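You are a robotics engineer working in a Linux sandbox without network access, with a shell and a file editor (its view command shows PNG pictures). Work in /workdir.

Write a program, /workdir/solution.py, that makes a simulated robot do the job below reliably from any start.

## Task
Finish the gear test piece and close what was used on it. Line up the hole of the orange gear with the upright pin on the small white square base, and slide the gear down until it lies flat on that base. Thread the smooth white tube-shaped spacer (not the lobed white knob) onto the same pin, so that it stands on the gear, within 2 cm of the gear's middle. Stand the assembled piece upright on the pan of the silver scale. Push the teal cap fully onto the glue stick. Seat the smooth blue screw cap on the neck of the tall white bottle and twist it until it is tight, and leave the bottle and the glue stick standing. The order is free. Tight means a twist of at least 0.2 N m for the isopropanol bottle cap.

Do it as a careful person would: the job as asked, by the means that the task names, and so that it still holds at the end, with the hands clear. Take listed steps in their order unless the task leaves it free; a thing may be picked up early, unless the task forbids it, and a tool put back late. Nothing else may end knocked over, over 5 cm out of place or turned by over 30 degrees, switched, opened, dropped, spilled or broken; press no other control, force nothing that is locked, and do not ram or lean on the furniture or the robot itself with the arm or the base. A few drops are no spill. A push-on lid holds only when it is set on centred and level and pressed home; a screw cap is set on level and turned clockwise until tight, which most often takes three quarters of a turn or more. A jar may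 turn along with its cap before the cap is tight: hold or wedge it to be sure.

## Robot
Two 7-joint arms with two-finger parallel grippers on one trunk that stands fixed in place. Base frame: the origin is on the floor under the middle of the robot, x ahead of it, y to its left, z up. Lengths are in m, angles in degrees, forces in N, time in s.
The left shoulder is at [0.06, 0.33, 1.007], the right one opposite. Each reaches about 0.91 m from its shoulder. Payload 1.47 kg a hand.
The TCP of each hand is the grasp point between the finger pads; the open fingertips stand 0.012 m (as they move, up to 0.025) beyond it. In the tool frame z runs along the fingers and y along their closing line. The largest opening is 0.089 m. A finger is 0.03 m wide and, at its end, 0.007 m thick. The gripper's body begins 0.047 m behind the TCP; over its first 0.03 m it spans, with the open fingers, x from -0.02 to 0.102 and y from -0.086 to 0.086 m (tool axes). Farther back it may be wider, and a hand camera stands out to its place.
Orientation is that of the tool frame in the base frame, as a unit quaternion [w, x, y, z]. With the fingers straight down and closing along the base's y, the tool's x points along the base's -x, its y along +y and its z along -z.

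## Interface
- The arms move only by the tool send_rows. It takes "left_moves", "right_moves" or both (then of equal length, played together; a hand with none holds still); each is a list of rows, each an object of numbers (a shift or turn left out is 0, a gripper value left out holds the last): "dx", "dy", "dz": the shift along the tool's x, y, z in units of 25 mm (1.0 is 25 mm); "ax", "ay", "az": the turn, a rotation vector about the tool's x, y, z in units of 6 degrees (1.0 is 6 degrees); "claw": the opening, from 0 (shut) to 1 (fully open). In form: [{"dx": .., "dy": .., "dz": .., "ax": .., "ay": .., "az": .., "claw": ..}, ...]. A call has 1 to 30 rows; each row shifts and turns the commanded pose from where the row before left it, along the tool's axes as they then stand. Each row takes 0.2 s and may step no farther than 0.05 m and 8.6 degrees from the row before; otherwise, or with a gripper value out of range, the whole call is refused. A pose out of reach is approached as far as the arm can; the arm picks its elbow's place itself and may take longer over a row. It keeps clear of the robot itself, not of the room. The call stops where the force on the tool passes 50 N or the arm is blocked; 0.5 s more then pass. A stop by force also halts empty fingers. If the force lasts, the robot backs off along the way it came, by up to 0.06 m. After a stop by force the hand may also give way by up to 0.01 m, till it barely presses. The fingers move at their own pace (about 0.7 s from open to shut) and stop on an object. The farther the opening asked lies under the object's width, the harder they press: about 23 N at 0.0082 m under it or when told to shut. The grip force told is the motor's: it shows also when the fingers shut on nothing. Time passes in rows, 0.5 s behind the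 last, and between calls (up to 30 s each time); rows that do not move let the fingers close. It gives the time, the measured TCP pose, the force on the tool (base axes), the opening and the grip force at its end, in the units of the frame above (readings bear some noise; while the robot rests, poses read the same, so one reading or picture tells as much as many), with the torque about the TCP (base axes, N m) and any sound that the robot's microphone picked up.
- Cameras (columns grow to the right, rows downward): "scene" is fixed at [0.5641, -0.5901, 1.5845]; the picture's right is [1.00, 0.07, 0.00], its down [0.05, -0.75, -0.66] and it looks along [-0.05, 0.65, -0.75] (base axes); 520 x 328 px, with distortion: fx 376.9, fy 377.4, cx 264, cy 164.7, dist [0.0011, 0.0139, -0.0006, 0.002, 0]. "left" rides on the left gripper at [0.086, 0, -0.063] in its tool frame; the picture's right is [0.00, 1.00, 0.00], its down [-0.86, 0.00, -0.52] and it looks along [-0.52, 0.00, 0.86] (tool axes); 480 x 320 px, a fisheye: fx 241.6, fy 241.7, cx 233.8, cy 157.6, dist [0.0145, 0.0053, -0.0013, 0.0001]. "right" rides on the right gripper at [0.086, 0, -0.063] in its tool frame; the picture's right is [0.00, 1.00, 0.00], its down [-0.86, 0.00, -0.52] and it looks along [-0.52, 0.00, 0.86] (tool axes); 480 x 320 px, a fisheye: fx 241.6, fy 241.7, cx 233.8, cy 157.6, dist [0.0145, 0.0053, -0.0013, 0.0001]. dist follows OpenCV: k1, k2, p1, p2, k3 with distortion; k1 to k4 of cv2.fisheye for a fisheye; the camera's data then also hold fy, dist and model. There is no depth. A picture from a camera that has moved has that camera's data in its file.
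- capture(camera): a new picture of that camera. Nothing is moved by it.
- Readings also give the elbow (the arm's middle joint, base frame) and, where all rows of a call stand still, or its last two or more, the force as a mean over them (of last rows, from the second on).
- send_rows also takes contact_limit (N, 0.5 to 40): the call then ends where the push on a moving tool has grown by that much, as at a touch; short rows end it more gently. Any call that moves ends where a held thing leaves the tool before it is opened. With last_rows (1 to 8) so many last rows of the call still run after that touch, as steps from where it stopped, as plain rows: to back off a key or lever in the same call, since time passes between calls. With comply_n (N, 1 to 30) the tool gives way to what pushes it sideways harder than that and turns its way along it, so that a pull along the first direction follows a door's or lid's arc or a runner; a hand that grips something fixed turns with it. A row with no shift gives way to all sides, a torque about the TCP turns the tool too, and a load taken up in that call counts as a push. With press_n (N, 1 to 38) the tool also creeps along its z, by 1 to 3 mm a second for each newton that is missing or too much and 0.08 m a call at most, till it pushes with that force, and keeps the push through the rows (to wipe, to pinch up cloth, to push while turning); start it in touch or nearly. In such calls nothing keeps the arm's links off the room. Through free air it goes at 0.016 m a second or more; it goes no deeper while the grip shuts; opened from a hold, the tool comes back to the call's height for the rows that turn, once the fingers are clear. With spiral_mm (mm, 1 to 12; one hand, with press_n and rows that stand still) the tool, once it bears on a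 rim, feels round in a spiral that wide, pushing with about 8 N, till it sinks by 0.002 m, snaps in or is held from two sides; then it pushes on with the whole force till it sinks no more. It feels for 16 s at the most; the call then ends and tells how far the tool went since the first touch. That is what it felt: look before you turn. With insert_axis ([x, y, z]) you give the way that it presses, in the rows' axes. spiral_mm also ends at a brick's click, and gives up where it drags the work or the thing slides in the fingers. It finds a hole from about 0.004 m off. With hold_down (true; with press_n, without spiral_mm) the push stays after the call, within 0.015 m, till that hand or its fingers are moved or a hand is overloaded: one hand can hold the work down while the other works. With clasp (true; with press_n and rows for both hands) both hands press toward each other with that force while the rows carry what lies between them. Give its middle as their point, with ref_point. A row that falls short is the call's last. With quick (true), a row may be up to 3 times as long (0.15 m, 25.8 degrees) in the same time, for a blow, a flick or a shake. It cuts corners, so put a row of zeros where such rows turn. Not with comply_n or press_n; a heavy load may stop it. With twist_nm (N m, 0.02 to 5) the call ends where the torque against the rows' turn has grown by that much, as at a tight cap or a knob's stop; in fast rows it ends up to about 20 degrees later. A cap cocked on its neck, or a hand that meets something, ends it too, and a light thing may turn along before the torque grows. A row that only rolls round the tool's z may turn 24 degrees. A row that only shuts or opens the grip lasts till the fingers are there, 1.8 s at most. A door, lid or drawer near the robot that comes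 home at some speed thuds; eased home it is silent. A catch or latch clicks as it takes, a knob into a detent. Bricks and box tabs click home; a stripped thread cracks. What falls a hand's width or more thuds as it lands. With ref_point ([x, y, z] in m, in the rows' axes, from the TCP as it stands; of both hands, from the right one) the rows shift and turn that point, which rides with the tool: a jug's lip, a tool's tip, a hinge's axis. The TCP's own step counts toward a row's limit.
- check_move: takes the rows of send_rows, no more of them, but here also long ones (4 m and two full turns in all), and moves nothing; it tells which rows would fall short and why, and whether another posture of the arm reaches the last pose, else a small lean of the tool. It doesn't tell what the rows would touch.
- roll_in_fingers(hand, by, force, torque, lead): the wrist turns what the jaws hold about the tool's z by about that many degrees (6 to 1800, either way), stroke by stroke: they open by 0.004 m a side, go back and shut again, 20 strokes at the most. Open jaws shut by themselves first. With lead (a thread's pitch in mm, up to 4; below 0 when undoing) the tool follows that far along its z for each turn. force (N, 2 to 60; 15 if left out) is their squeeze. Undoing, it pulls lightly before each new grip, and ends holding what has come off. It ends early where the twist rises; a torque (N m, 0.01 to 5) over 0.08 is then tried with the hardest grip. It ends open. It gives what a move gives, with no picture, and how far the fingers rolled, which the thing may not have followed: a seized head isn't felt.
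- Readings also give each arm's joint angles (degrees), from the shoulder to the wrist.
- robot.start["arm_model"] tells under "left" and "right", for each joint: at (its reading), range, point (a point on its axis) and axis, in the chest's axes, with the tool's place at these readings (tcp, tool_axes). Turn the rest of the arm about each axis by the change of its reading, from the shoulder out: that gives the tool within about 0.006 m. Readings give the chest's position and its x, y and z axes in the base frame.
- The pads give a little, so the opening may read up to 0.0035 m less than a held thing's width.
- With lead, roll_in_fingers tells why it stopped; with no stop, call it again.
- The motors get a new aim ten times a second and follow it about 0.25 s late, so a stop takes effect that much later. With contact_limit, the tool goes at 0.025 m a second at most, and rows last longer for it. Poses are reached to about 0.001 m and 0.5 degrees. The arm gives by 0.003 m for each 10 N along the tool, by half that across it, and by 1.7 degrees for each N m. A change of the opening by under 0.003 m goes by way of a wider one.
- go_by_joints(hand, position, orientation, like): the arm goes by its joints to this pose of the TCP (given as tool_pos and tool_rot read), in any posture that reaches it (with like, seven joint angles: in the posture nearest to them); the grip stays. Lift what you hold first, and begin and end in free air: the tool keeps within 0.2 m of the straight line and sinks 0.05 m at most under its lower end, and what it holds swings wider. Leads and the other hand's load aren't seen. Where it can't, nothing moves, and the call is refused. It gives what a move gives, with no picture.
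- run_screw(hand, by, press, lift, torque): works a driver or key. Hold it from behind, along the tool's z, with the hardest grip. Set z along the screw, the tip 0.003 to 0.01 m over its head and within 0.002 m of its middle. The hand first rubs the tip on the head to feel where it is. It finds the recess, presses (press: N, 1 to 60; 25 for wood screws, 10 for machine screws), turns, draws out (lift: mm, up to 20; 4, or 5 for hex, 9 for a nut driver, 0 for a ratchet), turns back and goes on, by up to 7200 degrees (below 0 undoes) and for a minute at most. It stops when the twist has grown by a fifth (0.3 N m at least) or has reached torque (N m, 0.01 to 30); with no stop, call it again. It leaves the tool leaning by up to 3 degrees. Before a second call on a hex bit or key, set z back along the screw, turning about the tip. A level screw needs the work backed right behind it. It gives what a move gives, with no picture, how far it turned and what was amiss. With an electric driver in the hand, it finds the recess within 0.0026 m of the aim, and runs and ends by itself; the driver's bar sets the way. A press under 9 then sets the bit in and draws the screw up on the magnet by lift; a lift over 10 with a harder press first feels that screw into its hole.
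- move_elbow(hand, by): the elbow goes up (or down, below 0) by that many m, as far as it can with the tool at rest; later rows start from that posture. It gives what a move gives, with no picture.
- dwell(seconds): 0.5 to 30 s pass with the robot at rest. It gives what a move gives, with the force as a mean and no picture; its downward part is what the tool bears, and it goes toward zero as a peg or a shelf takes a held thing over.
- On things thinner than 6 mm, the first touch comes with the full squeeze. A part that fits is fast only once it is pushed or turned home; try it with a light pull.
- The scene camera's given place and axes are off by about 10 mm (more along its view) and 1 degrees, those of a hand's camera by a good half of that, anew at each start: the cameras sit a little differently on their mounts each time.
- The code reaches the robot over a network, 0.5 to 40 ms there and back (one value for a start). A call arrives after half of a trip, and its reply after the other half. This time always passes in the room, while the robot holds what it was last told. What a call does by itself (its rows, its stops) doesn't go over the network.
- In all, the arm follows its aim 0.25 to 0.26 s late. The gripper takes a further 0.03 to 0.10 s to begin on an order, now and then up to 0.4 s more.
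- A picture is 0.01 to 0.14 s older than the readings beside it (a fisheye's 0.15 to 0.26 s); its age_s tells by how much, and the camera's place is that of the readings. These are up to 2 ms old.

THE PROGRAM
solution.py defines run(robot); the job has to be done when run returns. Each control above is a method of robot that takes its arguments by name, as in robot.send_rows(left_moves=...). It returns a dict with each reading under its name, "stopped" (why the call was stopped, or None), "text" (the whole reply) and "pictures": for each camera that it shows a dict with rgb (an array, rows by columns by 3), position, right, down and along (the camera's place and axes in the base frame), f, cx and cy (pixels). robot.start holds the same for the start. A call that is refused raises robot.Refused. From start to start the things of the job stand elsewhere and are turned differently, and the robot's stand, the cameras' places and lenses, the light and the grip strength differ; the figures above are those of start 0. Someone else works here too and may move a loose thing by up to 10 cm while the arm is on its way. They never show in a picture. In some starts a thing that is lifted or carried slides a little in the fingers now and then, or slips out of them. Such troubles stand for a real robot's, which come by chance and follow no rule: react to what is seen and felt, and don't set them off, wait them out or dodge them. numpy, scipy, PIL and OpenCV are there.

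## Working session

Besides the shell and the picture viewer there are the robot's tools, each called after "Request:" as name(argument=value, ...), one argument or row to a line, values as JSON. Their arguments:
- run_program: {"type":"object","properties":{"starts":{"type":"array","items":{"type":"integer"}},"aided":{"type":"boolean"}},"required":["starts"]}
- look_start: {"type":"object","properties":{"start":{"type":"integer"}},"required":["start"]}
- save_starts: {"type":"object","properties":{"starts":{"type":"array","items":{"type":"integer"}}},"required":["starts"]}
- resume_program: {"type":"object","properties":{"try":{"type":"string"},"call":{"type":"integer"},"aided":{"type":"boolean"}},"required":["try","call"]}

Start 0 reads:
clock: 0.0
left_tool_pos: [0.3759, 0.1098, 1.1179]
left_tool_rot: [0.0, 0.0, 1.0, 0.0]
left_force: [-0.4, 0.7, 0.2]
left_wrist_torque: [-0.03, -0.01, 0.04]
left_width: 0.0887
left_finger_force: 0.1
left_joint angles: [52.2, -17.9, -14.0, 109.8, -4.3, 87.6, -141.0]
left_elbow: [0.0434, 0.3706, 1.3033]
right_tool_pos: [0.3604, -0.1532, 1.1218]
right_tool_rot: [0.0, 0.0, 1.0, 0.0]
right_force: [0.7, -0.3, 0.5]
right_wrist_torque: [0.01, 0.0, -0.01]
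right_width: 0.0888
right_finger_force: 0.0
right_joint angles: [61.5, -26.6, -22.7, 114.5, -10.0, 90.3, -139.0]
right_elbow: [0.0372, -0.4178, 1.2928]
chest position: [0.0002, 0.0, 1.0069]
chest axes: [[1.0, -0.0002, 0.0], [0.0002, 1.0, 0.0], [0.0, 0.0, 1.0]]
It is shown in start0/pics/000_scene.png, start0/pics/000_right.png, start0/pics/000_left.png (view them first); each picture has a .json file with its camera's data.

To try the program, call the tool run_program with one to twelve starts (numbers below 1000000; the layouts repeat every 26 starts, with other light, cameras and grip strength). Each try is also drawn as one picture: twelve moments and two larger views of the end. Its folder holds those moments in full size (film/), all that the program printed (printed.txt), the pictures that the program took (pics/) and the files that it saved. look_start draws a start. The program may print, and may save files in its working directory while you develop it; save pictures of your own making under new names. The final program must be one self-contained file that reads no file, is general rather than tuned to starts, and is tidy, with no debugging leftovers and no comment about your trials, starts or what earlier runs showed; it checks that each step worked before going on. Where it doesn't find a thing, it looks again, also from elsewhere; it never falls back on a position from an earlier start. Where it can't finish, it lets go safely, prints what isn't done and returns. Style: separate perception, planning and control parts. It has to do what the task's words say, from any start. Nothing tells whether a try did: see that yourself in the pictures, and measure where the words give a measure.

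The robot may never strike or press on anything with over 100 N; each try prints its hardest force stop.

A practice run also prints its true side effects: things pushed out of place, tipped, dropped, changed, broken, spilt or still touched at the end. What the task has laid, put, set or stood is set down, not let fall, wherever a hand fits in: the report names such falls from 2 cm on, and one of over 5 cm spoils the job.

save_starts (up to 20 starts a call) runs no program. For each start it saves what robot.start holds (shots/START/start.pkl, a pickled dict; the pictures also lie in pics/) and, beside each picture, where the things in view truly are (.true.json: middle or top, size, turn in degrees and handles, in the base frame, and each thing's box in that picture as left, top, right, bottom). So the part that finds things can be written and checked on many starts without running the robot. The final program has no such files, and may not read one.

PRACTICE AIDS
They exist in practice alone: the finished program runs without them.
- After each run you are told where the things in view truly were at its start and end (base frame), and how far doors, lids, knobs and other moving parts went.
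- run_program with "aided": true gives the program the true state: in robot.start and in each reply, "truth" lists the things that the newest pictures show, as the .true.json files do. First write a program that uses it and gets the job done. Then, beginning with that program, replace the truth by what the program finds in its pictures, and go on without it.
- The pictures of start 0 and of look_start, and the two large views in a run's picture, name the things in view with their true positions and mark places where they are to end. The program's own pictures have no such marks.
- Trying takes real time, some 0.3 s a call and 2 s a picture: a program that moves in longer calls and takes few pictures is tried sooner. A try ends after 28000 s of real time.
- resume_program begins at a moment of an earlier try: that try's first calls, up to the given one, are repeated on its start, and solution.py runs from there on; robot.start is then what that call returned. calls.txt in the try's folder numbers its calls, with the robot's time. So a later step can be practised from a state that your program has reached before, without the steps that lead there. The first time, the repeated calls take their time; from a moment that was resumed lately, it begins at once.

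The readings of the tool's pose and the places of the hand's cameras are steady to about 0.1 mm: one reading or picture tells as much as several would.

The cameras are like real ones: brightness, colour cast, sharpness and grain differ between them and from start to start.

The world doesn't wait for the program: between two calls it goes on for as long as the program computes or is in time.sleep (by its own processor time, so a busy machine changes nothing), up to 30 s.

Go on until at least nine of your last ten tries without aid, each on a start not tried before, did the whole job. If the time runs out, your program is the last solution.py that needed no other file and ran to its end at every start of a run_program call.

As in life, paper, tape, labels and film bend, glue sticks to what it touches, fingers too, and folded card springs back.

```bash
cd /workdir; ls -laR . | head -50; cat start0/pics/*.json; nproc; free -g; python3 -c "import cv2, scipy, numpy; print(cv2.__version__, scipy.__version__, numpy.__version__)"; pip list 2>/dev/null
```

```text
.:
total 16
drwxr-xr-x  4 agent agent 4096 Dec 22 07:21 .
drwxr-xr-x 22 root  root  4096 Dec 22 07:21 ..
drwxr-xr-x  2 agent agent 4096 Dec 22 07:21 pics
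drwxr-xr-x  3 agent agent 4096 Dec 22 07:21 start0

./pics:
total 8
drwxr-xr-x 2 agent agent 4096 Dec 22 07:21 .
drwxr-xr-x 4 agent agent 4096 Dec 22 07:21 ..

./start0:
total 12
drwxr-xr-x 3 agent agent 4096 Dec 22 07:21 .
drwxr-xr-x 4 agent agent 4096 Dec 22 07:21 ..
drwxr-xr-x 2 agent agent 4096 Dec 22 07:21 pics

./start0/pics:
total 680
drwxr-xr-x 2 agent agent   4096 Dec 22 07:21 .
drwxr-xr-x 3 agent agent   4096 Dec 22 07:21 ..
-rw-r--r-- 1 agent agent    273 Jan  1  1970 000_left.json
-rw-r--r-- 1 agent agent 206871 Jan  1  1970 000_left.png
-rw-r--r-- 1 agent agent    270 Jan  1  1970 000_right.json
-rw-r--r-- 1 agent agent 217488 Jan  1  1970 000_right.png
-rw-r--r-- 1 agent agent    275 Jan  1  1970 000_scene.json
-rw-r--r-- 1 agent agent 245569 Jan  1  1970 000_scene.png
{"position": [0.2906, 0.1093, 1.1802], "right": [-0.0001, 1.0, -0.0011], "down": [0.8558, 0.0007, 0.5173], "along": [0.5172, -0.0009, -0.8558], "f": 241.6, "cx": 233.8, "cy": 157.6, "fy": 241.7, "dist": [0.0145, 0.0053, -0.0013, 0.0001], "model": "fisheye", "age_s": 0.239}{"position": [0.2746, -0.1528, 1.1855], "right": [-0.0005, 1.0, -0.0013], "down": [0.856, 0.0012, 0.517], "along": [0.517, -0.0008, -0.856], "f": 241.6, "cx": 233.8, "cy": 157.6, "fy": 241.7, "dist": [0.0145, 0.0053, -0.0013, 0.0001], "model": "fisheye", "age_s": 0.195}{"position": [0.5641, -0.5901, 1.5845], "right": [0.9974, 0.0724, 0.0], "down": [0.0546, -0.7524, -0.6564], "along": [-0.0475, 0.6547, -0.7544], "f": 376.9, "cx": 264.0, "cy": 164.7, "fy": 377.4, "dist": [0.0011, 0.0139, -0.0006, 0.002, 0], "model": "radial", "age_s": 0.029}2
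               total        used        free      shared  buff/cache   available
Mem:               3           0           3           0           0           3
Swap:              0           0           0
4.12.0 1.16.1 2.3.5
```

View /workdir/start0/pics/000_scene.png

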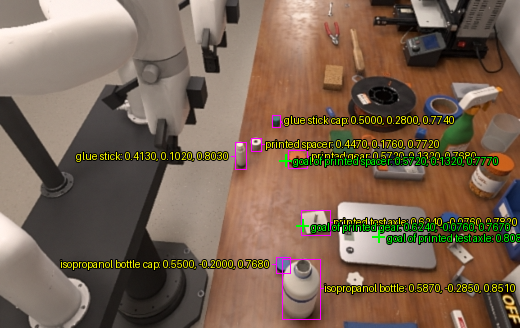

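View /workdir/start0/pics/000_left.png

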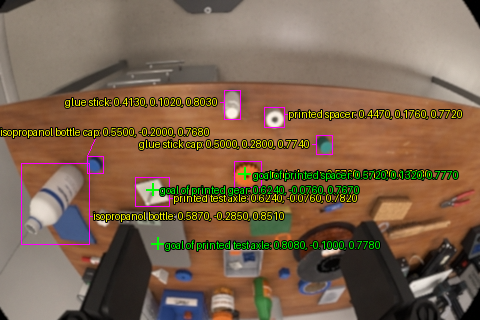

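View /workdir/start0/pics/000_right.png

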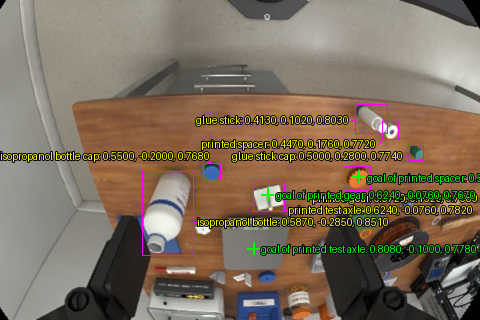

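Request:
save_starts(
  starts=[0,1,2,3,4,5,6,7,8,9,10,11,12,13,14,15,16,17,18,19],
)

```text
shots/0: start.pkl, pics/000_scene.true.json, pics/000_right.true.json, pics/000_left.true.json
shots/1: start.pkl, pics/000_scene.true.json, pics/000_right.true.json, pics/000_left.true.json
shots/2: start.pkl, pics/000_scene.true.json, pics/000_right.true.json, pics/000_left.true.json
shots/3: start.pkl, pics/000_scene.true.json, pics/000_right.true.json, pics/000_left.true.json
shots/4: start.pkl, pics/000_scene.true.json, pics/000_right.true.json, pics/000_left.true.json
shots/5: start.pkl, pics/000_scene.true.json, pics/000_right.true.json, pics/000_left.true.json
shots/6: start.pkl, pics/000_scene.true.json, pics/000_right.true.json, pics/000_left.true.json
shots/7: start.pkl, pics/000_scene.true.json, pics/000_right.true.json, pics/000_left.true.json
shots/8: start.pkl, pics/000_scene.true.json, pics/000_right.true.json, pics/000_left.true.json
shots/9: start.pkl, pics/000_scene.true.json, pics/000_right.true.json, pics/000_left.true.json
shots/10: start.pkl, pics/000_scene.true.json, pics/000_right.true.json, pics/000_left.true.json
shots/11: start.pkl, pics/000_scene.true.json, pics/000_right.true.json, pics/000_left.true.json
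shots/12: start.pkl, pics/000_scene.true.json, pics/000_right.true.json, pics/000_left.true.json
shots/13: start.pkl, pics/000_scene.true.json, pics/000_right.true.json, pics/000_left.true.json
shots/14: start.pkl, pics/000_scene.true.json, pics/000_right.true.json, pics/000_left.true.json
shots/15: start.pkl, pics/000_scene.true.json, pics/000_right.true.json, pics/000_left.true.json
shots/16: start.pkl, pics/000_scene.true.json, pics/000_right.true.json, pics/000_left.true.json
shots/17: start.pkl, pics/000_scene.true.json, pics/000_right.true.json, pics/000_left.true.json
shots/18: start.pkl, pics/000_scene.true.json, pics/000_right.true.json, pics/000_left.true.json
shots/19: start.pkl, pics/000_scene.true.json, pics/000_right.true.json, pics/000_left.true.json
```

Request:
save_starts(
  starts=[20,21,22,23,24,25,26,27,28,29,30,31,32,33,34,35,36,37,38,39],
)

```text
shots/20: start.pkl, pics/000_scene.true.json, pics/000_right.true.json, pics/000_left.true.json
shots/21: start.pkl, pics/000_scene.true.json, pics/000_right.true.json, pics/000_left.true.json
shots/22: start.pkl, pics/000_scene.true.json, pics/000_right.true.json, pics/000_left.true.json
shots/23: start.pkl, pics/000_scene.true.json, pics/000_right.true.json, pics/000_left.true.json
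shots/24: start.pkl, pics/000_scene.true.json, pics/000_right.true.json, pics/000_left.true.json
shots/25: start.pkl, pics/000_scene.true.json, pics/000_right.true.json, pics/000_left.true.json
shots/26: start.pkl, pics/000_scene.true.json, pics/000_right.true.json, pics/000_left.true.json
shots/27: start.pkl, pics/000_scene.true.json, pics/000_right.true.json, pics/000_left.true.json
shots/28: start.pkl, pics/000_scene.true.json, pics/000_right.true.json, pics/000_left.true.json
shots/29: start.pkl, pics/000_scene.true.json, pics/000_right.true.json, pics/000_left.true.json
shots/30: start.pkl, pics/000_scene.true.json, pics/000_right.true.json, pics/000_left.true.json
shots/31: start.pkl, pics/000_scene.true.json, pics/000_right.true.json, pics/000_left.true.json
shots/32: start.pkl, pics/000_scene.true.json, pics/000_right.true.json, pics/000_left.true.json
shots/33: start.pkl, pics/000_scene.true.json, pics/000_right.true.json, pics/000_left.true.json
shots/34: start.pkl, pics/000_scene.true.json, pics/000_right.true.json, pics/000_left.true.json
shots/35: start.pkl, pics/000_scene.true.json, pics/000_right.true.json, pics/000_left.true.json
shots/36: start.pkl, pics/000_scene.true.json, pics/000_right.true.json, pics/000_left.true.json
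shots/37: start.pkl, pics/000_scene.true.json, pics/000_right.true.json, pics/000_left.true.json
shots/38: start.pkl, pics/000_scene.true.json, pics/000_right.true.json, pics/000_left.true.json
shots/39: start.pkl, pics/000_scene.true.json, pics/000_right.true.json, pics/000_left.true.json
```

```bash
cd /workdir; ls shots/0 shots/0/pics; cat shots/0/pics/000_scene.true.json; echo; cat shots/0/pics/000_left.true.json; python3 -c "
import pickle
s=pickle.load(open('shots/0/start.pkl','rb'))
for k,v in s.items():
    if k=='pictures':
        for c,p in v.items():
            print(c,{kk:(vv if kk!='rgb' else vv.shape) for kk,vv in p.items()})
    else: print(k,':',v)
"
```

```text
shots/0:
pics
start.pkl

shots/0/pics:
000_left.json
000_left.png
000_left.true.json
000_right.json
000_right.png
000_right.true.json
000_scene.json
000_scene.png
000_scene.true.json
{"time_s": 0.0, "things": [{"name": "printed gear", "centre": [0.572, 0.132, 0.768], "size": [0.053, 0.05, 0.016], "yaw": 91.0, "tilt": 0, "foot_top_z": [0.76, 0.776], "box": [288, 150, 307, 168]}, {"name": "test axle foot", "top": [0.624, -0.076, 0.767], "size": [0.06, 0.06], "yaw": -74.0}, {"name": "printed spacer", "centre": [0.447, 0.176, 0.772], "size": [0.03, 0.029, 0.025], "yaw": 162.0, "tilt": 0, "foot_top_z": [0.76, 0.785], "box": [251, 138, 261, 151]}, {"name": "printed test axle", "centre": [0.624, -0.076, 0.782], "size": [0.06, 0.06, 0.045], "yaw": -74.0, "tilt": 0, "foot_top_z": [0.76, 0.805], "box": [301, 210, 330, 235]}, {"name": "kitchen scale pan", "top": [0.808, -0.1, 0.778], "size": [0.146, 0.14], "yaw": -90.0}, {"name": "glue stick", "centre": [0.413, 0.102, 0.803], "size": [0.025, 0.025, 0.087], "yaw": 135.0, "tilt": 0, "foot_top_z": [0.76, 0.847], "box": [235, 142, 246, 169]}, {"name": "isopropanol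 bottle", "centre": [0.587, -0.285, 0.851], "size": [0.07, 0.07, 0.183], "yaw": 164.0, "tilt": 0, "foot_top_z": [0.76, 0.943], "box": [282, 259, 320, 319]}, {"name": "glue stick cap", "centre": [0.5, 0.28, 0.774], "size": [0.025, 0.025, 0.028], "yaw": -90.0, "tilt": 0, "foot_top_z": [0.76, 0.788], "box": [272, 115, 280, 127]}, {"name": "isopropanol bottle cap", "centre": [0.55, -0.2, 0.768], "size": [0.034, 0.034, 0.016], "yaw": -90.0, "tilt": 0, "foot_top_z": [0.76, 0.776], "box": [276, 257, 290, 273]}]}
{"time_s": 0.0, "things": [{"name": "printed gear", "centre": [0.572, 0.132, 0.768], "size": [0.053, 0.05, 0.016], "yaw": 91.0, "tilt": 0, "foot_top_z": [0.76, 0.776], "box": [234, 161, 261, 187]}, {"name": "test axle foot", "top": [0.624, -0.076, 0.767], "size": [0.06, 0.06], "yaw": -74.0}, {"name": "printed spacer", "centre": [0.447, 0.176, 0.772], "size": [0.03, 0.029, 0.025], "yaw": 162.0, "tilt": 0, "foot_top_z": [0.76, 0.785], "box": [264, 107, 284, 127]}, {"name": "printed test axle", "centre": [0.624, -0.076, 0.782], "size": [0.06, 0.06, 0.045], "yaw": -74.0, "tilt": 0, "foot_top_z": [0.76, 0.805], "box": [135, 177, 169, 206]}, {"name": "kitchen scale pan", "top": [0.808, -0.1, 0.778], "size": [0.146, 0.14], "yaw": -90.0}, {"name": "glue stick", "centre": [0.413, 0.102, 0.803], "size": [0.025, 0.025, 0.087], "yaw": 135.0, "tilt": 0, "foot_top_z": [0.76, 0.847], "box": [224, 90, 240, 119]}, {"name": "isopropanol bottle", "centre": [0.587, -0.285, 0.851], "size": [0.07, 0.07, 0.183], "yaw": 164.0, "tilt": 0, "foot_top_z": [0.76, 0.943], "box": [21, 163, 89, 244]}, {"name": "glue stick cap", "centre": [0.5, 0.28, 0.774], "size": [0.025, 0.025, 0.028], "yaw": -90.0, "tilt": 0, "foot_top_z": [0.76, 0.788], "box": [316, 135, 332, 154]}, {"name": "isopropanol bottle cap",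 "centre": [0.55, -0.2, 0.768], "size": [0.034, 0.034, 0.016], "yaw": -90.0, "tilt": 0, "foot_top_z": [0.76, 0.776], "box": [87, 156, 103, 173]}]}stopped : None
text : clock: 0.0
left_tool_pos: [0.3759, 0.1098, 1.1179]
left_tool_rot: [0.0, 0.0, 1.0, 0.0]
left_force: [-0.4, 0.7, 0.2]
left_wrist_torque: [-0.03, -0.01, 0.04]
left_width: 0.0887
left_finger_force: 0.1
left_joint angles: [52.2, -17.9, -14.0, 109.8, -4.3, 87.6, -141.0]
left_elbow: [0.0434, 0.3706, 1.3033]
right_tool_pos: [0.3604, -0.1532, 1.1218]
right_tool_rot: [0.0, 0.0, 1.0, 0.0]
right_force: [0.7, -0.3, 0.5]
right_wrist_torque: [0.01, 0.0, -0.01]
right_width: 0.0888
right_finger_force: 0.0
right_joint angles: [61.5, -26.6, -22.7, 114.5, -10.0, 90.3, -139.0]
right_elbow: [0.0372, -0.4178, 1.2928]
chest position: [0.0002, 0.0, 1.0069]
chest axes: [[1.0, -0.0002, 0.0], [0.0002, 1.0, 0.0], [0.0, 0.0, 1.0]]
clock : 0.0
left_tool_pos : [0.3759, 0.1098, 1.1179]
left_tool_rot : [0.0, 0.0, 1.0, 0.0]
left_force : [-0.4, 0.7, 0.2]
left_wrist_torque : [-0.03, -0.01, 0.04]
left_width : 0.0887
left_finger_force : 0.1
left_joint angles : [52.2, -17.9, -14.0, 109.8, -4.3, 87.6, -141.0]
left_elbow : [0.0434, 0.3706, 1.3033]
right_tool_pos : [0.3604, -0.1532, 1.1218]
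right_tool_rot : [0.0, 0.0, 1.0, 0.0]
right_force : [0.7, -0.3, 0.5]
right_wrist_torque : [0.01, 0.0, -0.01]
right_width : 0.0888
right_finger_force : 0.0
right_joint angles : [61.5, -26.6, -22.7, 114.5, -10.0, 90.3, -139.0]
right_elbow : [0.0372, -0.4178, 1.2928]
chest position : [0.0002, 0.0, 1.0069]
chest axes : [[1.0, -0.0002, 0.0], [0.0002, 1.0, 0.0], [0.0, 0.0, 1.0]]
scene {'position': array([ 0.5641, -0.5901,  1.5845]), 'right': array([0.9974, 0.0724, 0.    ]), 'down': array([ 0.0546, -0.7524, -0.6564]), 'along': array([-0.0475,  0.6547, -0.7544]), 'f': 376.9, 'cx': 264.0, 'cy': 164.7, 'fy': 377.4, 'dist': array([ 0.0011,  0.0139, -0.0006,  0.002 ,  0.    ]), 'model': 'radial', 'age_s': 0.029, 'rgb': (328, 520, 3)}
right {'position': array([ 0.2746, -0.1528,  1.1855]), 'right': array([-5.0e-04,  1.0e+00, -1.3e-03]), 'down': array([0.856 , 0.0012, 0.517 ]), 'along': array([ 5.17e-01, -8.00e-04, -8.56e-01]), 'f': 241.6, 'cx': 233.8, 'cy': 157.6, 'fy': 241.7, 'dist': array([ 0.0145,  0.0053, -0.0013,  0.0001]), 'model': 'fisheye', 'age_s': 0.195, 'rgb': (320, 480, 3)}
left {'position': array([0.2906, 0.1093, 1.1802]), 'right': array([-1.0e-04,  1.0e+00, -1.1e-03]), 'down': array([8.558e-01, 7.000e-04, 5.173e-01]), 'along': array([ 0.5172, -0.0009, -0.8558]), 'f': 241.6, 'cx': 233.8, 'cy': 157.6, 'fy': 241.7, 'dist': array([ 0.0145,  0.0053, -0.0013,  0.0001]), 'model': 'fisheye', 'age_s': 0.239, 'rgb': (320, 480, 3)}
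arm_model : {'left': {'at': [52.15, -17.87, -14.0, 109.76, -4.27, 87.63, -141.03], 'range': [[-175.0, 175.0], [-116.0, 118.0], [-175.0, 175.0], [-3.0, 181.0], [-175.0, 175.0], [-95.0, 178.0], [-175.0, 175.0]], 'point': [[0.06, 0.33, 0.0], [0.06, 0.33, 0.0], [0.0048, 0.401, 0.2789], [0.0446, 0.3705, 0.2945], [0.3167, 0.1577, 0.3575], [0.3167, 0.1577, 0.3575], [0.3758, 0.1099, 0.2605]], 'axis': [[0.0, 0.0, -1.0], [0.7897, 0.6135, 0.0], [0.1883, -0.2424, -0.9517], [0.6249, 0.7772, -0.0743], [-0.7767, 0.6285, 0.0415], [0.629, 0.7774, 0.0002], [0.0, -0.0002, 1.0]], 'slides': [False, False, False, False, False, False, False], 'tcp': [0.3758, 0.11, 0.1107], 'tool_axes': [[-1.0, 0.0002, 0.0], [0.0002, 1.0, 0.0002], [0.0, 0.0002, -1.0]]}, 'right': {'at': [61.49, -26.61, -22.69, 114.52, -9.95, 90.29, -139.05], 'range': [[-175.0, 175.0], [-116.0, 118.0], [-175.0, 175.0], [-3.0, 181.0], [-175.0, 175.0], [-95.0, 178.0], [-175.0, 175.0]], 'point': [[0.06, -0.33, 0.0], [0.06, -0.33, 0.0], [-0.0026, -0.4453, 0.262], [0.0358, -0.4169, 0.2837], [0.303, -0.2029, 0.3617], [0.303, -0.2029, 0.3617], [0.3604, -0.1531, 0.2647]], 'axis': [[0.0, 0.0, 1.0], [-0.8788, 0.4773, 0.0], [-0.2138, -0.3936, 0.8941], [-0.6461, 0.7434, 0.1728], [0.7553, 0.6553, 0.005], [-0.6553, 0.7553, 0.0], [0.0, 0.0, -1.0]], 'slides': [False, False, False, False, False, False, False], 'tcp': [0.3604, -0.1531, 0.1149], 'tool_axes': [[-1.0, 0.0002, 0.0], [0.0002, 1.0, 0.0], [0.0, 0.0, -1.0]]}}
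```

```bash
cd /workdir; mkdir -p dev view; cat > dev/tab.py <<'E'
import json,pickle,glob
for s in range(40):
    T={}
    for c in ['scene','left','right']:
        for t in json.load(open(f'shots/{s}/pics/000_{c}.true.json'))['things']:
            T.setdefault(t['name'],t)
    st=pickle.load(open(f'shots/{s}/start.pkl','rb'))
    o=f'{s:2d} '
    for n,k in [('printed gear','G'),('printed spacer','S'),('printed test axle','A'),('kitchen scale pan','P'),('glue stick','Gl'),('glue stick cap','Gc'),('isopropanol bottle','B'),('isopropanol bottle cap','Bc')]:
        t=T.get(n)
        if t is None: o+=f'{k}:--- '; continue
        p=t.get('centre',t.get('top'))
        o+=f"{k}:{p[0]:.3f},{p[1]:+.3f} "
    o+=str(set(T)-{'printed gear','printed spacer','printed test axle','kitchen scale pan','glue stick','glue stick cap','isopropanol bottle','isopropanol bottle cap','test axle foot'} or '')
    print(o, T['printed gear']['foot_top_z'], T['kitchen scale pan']['yaw'],st['chest position'])
for s in range(0,40,3):
    T={}
    for c in ['scene','left','right']:
        for t in json.load(open(f'shots/{s}/pics/000_{c}.true.json'))['things']:
            T.setdefault(t['name'],t)
    st=pickle.load(open(f'shots/{s}/start.pkl','rb'))
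    print(s,[(n[-8:],t['size'],t.get('tilt')) for n,t in sorted(T.items())])
    print(st['left_tool_pos'],st['right_tool_pos'],st['left_tool_rot'],st['pictures']['scene']['position'],st['pictures']['scene']['along'],st['pictures']['scene']['f'],st['pictures']['left']['f'])
E
python3 dev/tab.py
```

```text
 0 G:0.572,+0.132 S:0.447,+0.176 A:0.624,-0.076 P:0.808,-0.100 Gl:0.413,+0.102 Gc:0.500,+0.280 B:0.587,-0.285 Bc:0.550,-0.200  [0.76, 0.776] -90.0 [0.0002, 0.0, 1.0069]
 1 G:0.515,+0.195 S:0.372,-0.197 A:0.578,-0.022 P:0.758,-0.100 Gl:0.414,+0.387 Gc:0.450,+0.280 B:0.454,+0.068 Bc:0.500,-0.200 {'printed knob', 'kitchen scale tare button'} [0.76, 0.776] -90.0 [0.0002, -0.0, 1.0068]
 2 G:0.420,+0.335 S:0.475,+0.171 A:0.517,+0.055 P:0.758,-0.150 Gl:0.557,+0.437 Gc:0.450,+0.230 B:0.516,-0.122 Bc:0.500,-0.250  [0.76, 0.776] -90.0 [-0.0001, 0.0001, 1.0071]
 3 G:0.423,+0.166 S:0.487,+0.024 A:0.529,+0.194 P:0.808,-0.100 Gl:0.615,+0.402 Gc:0.500,+0.280 B:0.606,+0.068 Bc:0.550,-0.200 {'printed knob', 'kitchen scale tare button'} [0.76, 0.776] -90.0 [0.0001, -0.0001, 1.0069]
 4 G:0.586,+0.338 S:0.453,-0.016 A:0.608,+0.240 P:0.808,-0.150 Gl:0.421,+0.057 Gc:0.500,+0.230 B:0.584,-0.008 Bc:0.550,-0.250  [0.76, 0.776] -90.0 [0.0001, -0.0001, 1.007]
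 5 G:0.357,-0.059 S:0.336,+0.017 A:0.363,+0.187 P:0.708,-0.100 Gl:0.443,+0.156 Gc:0.400,+0.280 B:0.384,-0.254 Bc:0.450,-0.200 {'printed knob', 'kitchen scale tare button', 'sponge'} [0.76, 0.776] -90.0 [0.0001, 0.0, 1.0069]
 6 G:0.314,+0.218 S:0.375,-0.147 A:0.369,-0.002 P:0.708,-0.100 Gl:0.465,+0.281 Gc:0.400,+0.280 B:0.505,+0.074 Bc:0.450,-0.200  [0.76, 0.776] -90.0 [0.0001, -0.0001, 1.007]
 7 G:0.497,+0.416 S:0.601,+0.244 A:0.503,+0.179 P:0.808,-0.050 Gl:0.416,+0.241 Gc:0.500,+0.330 B:0.519,-0.059 Bc:0.550,-0.150  [0.76, 0.776] -90.0 [0.0, -0.0, 1.0068]
 8 G:0.368,+0.149 S:0.594,-0.053 A:0.491,+0.086 P:0.758,-0.100 Gl:0.516,+0.366 Gc:0.450,+0.280 B:0.397,-0.188 Bc:0.500,-0.200 {'kitchen scale tare button'} [0.76, 0.776] -90.0 [-0.0001, 0.0001, 1.007]
 9 G:0.476,+0.055 S:0.444,-0.098 A:0.577,-0.087 P:0.758,-0.100 Gl:0.356,+0.316 Gc:0.450,+0.280 B:0.421,-0.222 Bc:0.500,-0.200 {'printed knob', 'kitchen scale tare button'} [0.76, 0.776] -90.0 [-0.0, 0.0, 1.0067]
10 G:0.466,-0.018 S:0.403,+0.170 A:0.572,+0.039 P:0.758,-0.100 Gl:0.528,+0.274 Gc:0.450,+0.280 B:0.495,-0.309 Bc:0.500,-0.200  [0.76, 0.776] -90.0 [-0.0001, 0.0, 1.0069]
11 G:0.525,+0.127 S:0.376,-0.154 A:0.394,+0.179 P:0.758,-0.050 Gl:0.575,+0.388 Gc:0.450,+0.330 B:0.561,-0.014 Bc:0.500,-0.150 {'printed knob', 'kitchen scale tare button'} [0.76, 0.776] -90.0 [-0.0, -0.0002, 1.0071]
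12 G:0.409,+0.099 S:0.430,-0.047 A:0.537,+0.051 P:0.758,-0.050 Gl:0.490,+0.249 Gc:0.450,+0.330 B:0.468,-0.273 Bc:0.500,-0.150  [0.76, 0.776] -90.0 [0.0001, 0.0002, 1.007]
13 G:0.361,+0.372 S:0.504,+0.091 A:0.412,+0.011 P:0.758,-0.100 Gl:0.434,+0.465 Gc:0.450,+0.280 B:0.582,-0.308 Bc:0.500,-0.200 {'kitchen scale tare button'} [0.76, 0.776] -90.0 [-0.0001, -0.0, 1.0068]
14 G:0.546,+0.399 S:0.441,+0.020 A:0.555,+0.106 P:0.758,-0.050 Gl:0.424,+0.419 Gc:0.450,+0.330 B:0.370,-0.098 Bc:0.500,-0.150 {'usb stick', 'printed knob', 'kitchen scale tare button', 'sponge'} [0.76, 0.776] -90.0 [-0.0001, -0.0001, 1.0071]
15 G:0.352,+0.137 S:0.526,+0.123 A:0.500,+0.002 P:0.708,-0.100 Gl:0.471,+0.218 Gc:0.400,+0.280 B:0.332,-0.160 Bc:0.450,-0.200  [0.76, 0.776] -90.0 [-0.0001, -0.0, 1.0071]
16 G:0.521,+0.274 S:0.446,-0.130 A:0.464,+0.141 P:0.758,-0.050 Gl:0.438,+0.389 Gc:0.450,+0.330 B:0.442,+0.050 Bc:0.500,-0.150 {'usb stick', 'kitchen scale tare button', 'sponge'} [0.76, 0.776] -90.0 [0.0001, 0.0001, 1.0071]
17 G:0.532,+0.328 S:0.369,-0.029 A:0.462,+0.150 P:0.758,-0.100 Gl:0.543,+0.024 Gc:0.450,+0.280 B:0.406,-0.249 Bc:0.500,-0.200 {'printed knob', 'kitchen scale tare button'} [0.76, 0.776] -90.0 [-0.0001, 0.0, 1.007]
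18 G:0.616,-0.031 S:0.459,+0.153 A:0.632,-0.164 P:0.808,-0.150 Gl:0.611,+0.316 Gc:0.500,+0.230 B:0.447,-0.075 Bc:0.550,-0.250  [0.76, 0.776] -90.0 [-0.0001, 0.0, 1.0071]
19 G:0.369,+0.283 S:0.513,-0.033 A:0.555,+0.054 P:0.758,-0.100 Gl:0.550,+0.294 Gc:0.450,+0.280 B:0.476,-0.342 Bc:0.500,-0.200 {'sponge'} [0.76, 0.776] -90.0 [0.0, -0.0, 1.0072]
20 G:0.325,+0.109 S:0.462,+0.167 A:0.483,+0.300 P:0.708,-0.100 Gl:0.478,+0.474 Gc:0.400,+0.280 B:0.523,-0.168 Bc:0.450,-0.200 {'usb stick', 'kitchen scale tare button'} [0.76, 0.776] -90.0 [-0.0001, -0.0, 1.0069]
21 G:0.484,+0.293 S:0.621,+0.157 A:0.599,+0.287 P:0.808,-0.150 Gl:0.626,+0.061 Gc:0.500,+0.230 B:0.584,-0.364 Bc:0.550,-0.250 {'printed knob', 'kitchen scale tare button'} [0.76, 0.776] -90.0 [-0.0001, -0.0, 1.0071]
22 G:0.452,+0.188 S:0.459,+0.003 A:0.540,+0.051 P:0.708,-0.100 Gl:0.339,+0.339 Gc:0.400,+0.280 B:0.372,+0.028 Bc:0.450,-0.200 {'usb stick', 'part-used orange filament spool', 'sanding block', 'sponge', 'peeled brim'} [0.76, 0.776] -90.0 [0.0, 0.0001, 1.007]
23 G:0.450,+0.057 S:0.406,+0.191 A:0.556,-0.045 P:0.758,-0.100 Gl:0.552,+0.180 Gc:0.450,+0.280 B:0.587,-0.303 Bc:0.500,-0.200 {'sponge'} [0.76, 0.776] -90.0 [-0.0, -0.0001, 1.007]
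24 G:0.415,+0.160 S:0.478,+0.140 A:0.576,+0.025 P:0.758,-0.150 Gl:0.527,+0.128 Gc:0.450,+0.230 B:0.480,-0.064 Bc:---  [0.76, 0.776] -90.0 [-0.0001, 0.0001, 1.0069]
25 G:0.414,-0.057 S:0.508,-0.151 A:0.490,+0.090 P:0.708,-0.100 Gl:0.323,+0.285 Gc:0.400,+0.280 B:0.365,-0.158 Bc:0.450,-0.200 {'printed knob', 'kitchen scale tare button', 'sponge'} [0.76, 0.776] -90.0 [-0.0001, -0.0, 1.007]
26 G:0.572,+0.132 S:0.447,+0.176 A:0.624,-0.076 P:0.808,-0.100 Gl:0.413,+0.102 Gc:--- B:0.587,-0.285 Bc:0.550,-0.200  [0.76, 0.776] -90.0 [0.0001, 0.0, 1.0068]
27 G:0.515,+0.195 S:0.372,-0.197 A:0.578,-0.022 P:0.758,-0.100 Gl:0.414,+0.387 Gc:0.450,+0.280 B:0.454,+0.068 Bc:0.500,-0.200 {'printed knob', 'kitchen scale tare button'} [0.76, 0.776] -90.0 [0.0002, 0.0, 1.0071]
28 G:0.420,+0.335 S:0.475,+0.171 A:0.517,+0.055 P:0.758,-0.150 Gl:0.557,+0.437 Gc:0.450,+0.230 B:0.516,-0.122 Bc:0.500,-0.250 {'usb stick', 'sponge'} [0.76, 0.776] -90.0 [0.0, 0.0001, 1.007]
29 G:0.423,+0.166 S:0.487,+0.024 A:0.529,+0.194 P:0.808,-0.100 Gl:0.615,+0.402 Gc:0.500,+0.280 B:0.606,+0.068 Bc:0.550,-0.200 {'usb stick'} [0.76, 0.776] -90.0 [-0.0001, -0.0002, 1.0069]
30 G:0.586,+0.338 S:0.453,-0.016 A:0.608,+0.240 P:0.808,-0.150 Gl:0.421,+0.057 Gc:0.500,+0.230 B:0.584,-0.008 Bc:--- {'usb stick', 'sponge'} [0.76, 0.776] -90.0 [0.0, -0.0001, 1.0069]
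31 G:0.357,-0.059 S:0.336,+0.017 A:0.363,+0.187 P:0.708,-0.100 Gl:0.443,+0.156 Gc:0.400,+0.280 B:0.384,-0.254 Bc:0.450,-0.200 {'printed knob', 'kitchen scale tare button', 'sponge'} [0.76, 0.776] -90.0 [-0.0, 0.0001, 1.0071]
32 G:0.314,+0.218 S:0.375,-0.147 A:0.369,-0.002 P:0.708,-0.100 Gl:0.465,+0.281 Gc:0.400,+0.280 B:0.505,+0.074 Bc:0.450,-0.200 {'usb stick', 'kitchen scale tare button', 'slipped failed print', 'sponge', 'peeled brim'} [0.76, 0.776] -90.0 [-0.0, -0.0001, 1.0071]
33 G:0.497,+0.416 S:0.601,+0.244 A:0.503,+0.179 P:0.808,-0.050 Gl:0.416,+0.241 Gc:0.500,+0.330 B:0.519,-0.059 Bc:---  [0.76, 0.776] -90.0 [0.0001, -0.0, 1.0071]
34 G:0.368,+0.149 S:0.594,-0.053 A:0.491,+0.086 P:0.758,-0.100 Gl:0.516,+0.366 Gc:0.450,+0.280 B:0.397,-0.188 Bc:0.500,-0.200 {'usb stick', 'printed knob', 'kitchen scale tare button', 'sponge'} [0.76, 0.776] -90.0 [0.0001, -0.0001, 1.007]
35 G:0.476,+0.055 S:0.444,-0.098 A:0.577,-0.087 P:0.758,-0.100 Gl:0.356,+0.316 Gc:0.450,+0.280 B:0.421,-0.222 Bc:0.500,-0.200 {'kitchen scale tare button'} [0.76, 0.776] -90.0 [-0.0001, -0.0001, 1.007]
36 G:0.466,-0.018 S:0.403,+0.170 A:0.572,+0.039 P:0.758,-0.100 Gl:0.528,+0.274 Gc:0.450,+0.280 B:0.495,-0.309 Bc:0.500,-0.200 {'sponge'} [0.76, 0.776] -90.0 [-0.0001, 0.0, 1.007]
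37 G:0.525,+0.127 S:0.376,-0.154 A:0.394,+0.179 P:0.758,-0.050 Gl:0.575,+0.388 Gc:0.450,+0.330 B:0.561,-0.014 Bc:0.500,-0.150 {'kitchen scale tare button'} [0.76, 0.776] -90.0 [-0.0002, -0.0003, 1.0071]
38 G:0.409,+0.099 S:0.430,-0.047 A:0.537,+0.051 P:0.758,-0.050 Gl:0.490,+0.249 Gc:0.450,+0.330 B:0.468,-0.273 Bc:0.500,-0.150  [0.76, 0.776] -90.0 [0.0002, -0.0, 1.007]
39 G:0.361,+0.372 S:0.504,+0.091 A:0.412,+0.011 P:0.758,-0.100 Gl:0.434,+0.465 Gc:0.450,+0.280 B:0.582,-0.308 Bc:0.500,-0.200 {'usb stick', 'printed knob', 'kitchen scale tare button', 'sponge'} [0.76, 0.776] -90.0 [0.0001, -0.0, 1.007]
0 [('ue stick', [0.025, 0.025, 0.087], 0), ('tick cap', [0.025, 0.025, 0.028], 0), ('l bottle', [0.07, 0.07, 0.183], 0), ('ttle cap', [0.034, 0.034, 0.016], 0), ('cale pan', [0.146, 0.14], None), ('ted gear', [0.053, 0.05, 0.016], 0), ('d spacer', [0.03, 0.029, 0.025], 0), ('est axle', [0.06, 0.06, 0.045], 0), ('xle foot', [0.06, 0.06], None)]
[0.3759, 0.1098, 1.1179] [0.3604, -0.1532, 1.1218] [0.0, 0.0, 1.0, 0.0] [ 0.5641 -0.5901  1.5845] [-0.0475  0.6547 -0.7544] 376.9 241.6Traceback (most recent call last):
  File "/workdir/dev/tab.py", line 22, in <module>
    print(s,[(n[-8:],t['size'],t.get('tilt')) for n,t in sorted(T.items())])
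                     ~^^^^^^^^
KeyError: 'size'
```

```bash
cd /workdir; cat > dev/mont.py <<'E'
import sys,pickle,cv2,numpy as np
def mont(ims,cols):
    h=max(i.shape[0] for i in ims); w=max(i.shape[1] for i in ims)
    rows=(len(ims)+cols-1)//cols
    M=np.zeros((rows*h,cols*w,3),np.uint8)
    for k,i in enumerate(ims):
        M[k//cols*h:k//cols*h+i.shape[0],k%cols*w:k%cols*w+i.shape[1]]=i
    return M
def save(p,im): cv2.imwrite(p,im[:,:,::-1])
if __name__=='__main__':
    cam=sys.argv[1]; a=list(map(int,sys.argv[2].split(','))); sc=float(sys.argv[3]); cols=int(sys.argv[4])
    ims=[]
    for s in a:
        st=pickle.load(open(f'shots/{s}/start.pkl','rb'))
        for c in cam.split(','):
            im=cv2.resize(st['pictures'][c]['rgb'],None,fx=sc,fy=sc,interpolation=cv2.INTER_CUBIC)
            cv2.putText(im,str(s),(5,20),0,0.7,(255,255,0),2)
            ims.append(im)
    save(sys.argv[5],mont(ims,cols))
E
python3 dev/mont.py scene 0 3 1 view/a.png;python3 dev/mont.py scene 1,2,3,4,5,6,7,8,9,10,11,12 1 3 view/b.png; python3 dev/mont.py left,right 0,1 2 2 view/c.png
```

```text
(no output)
```

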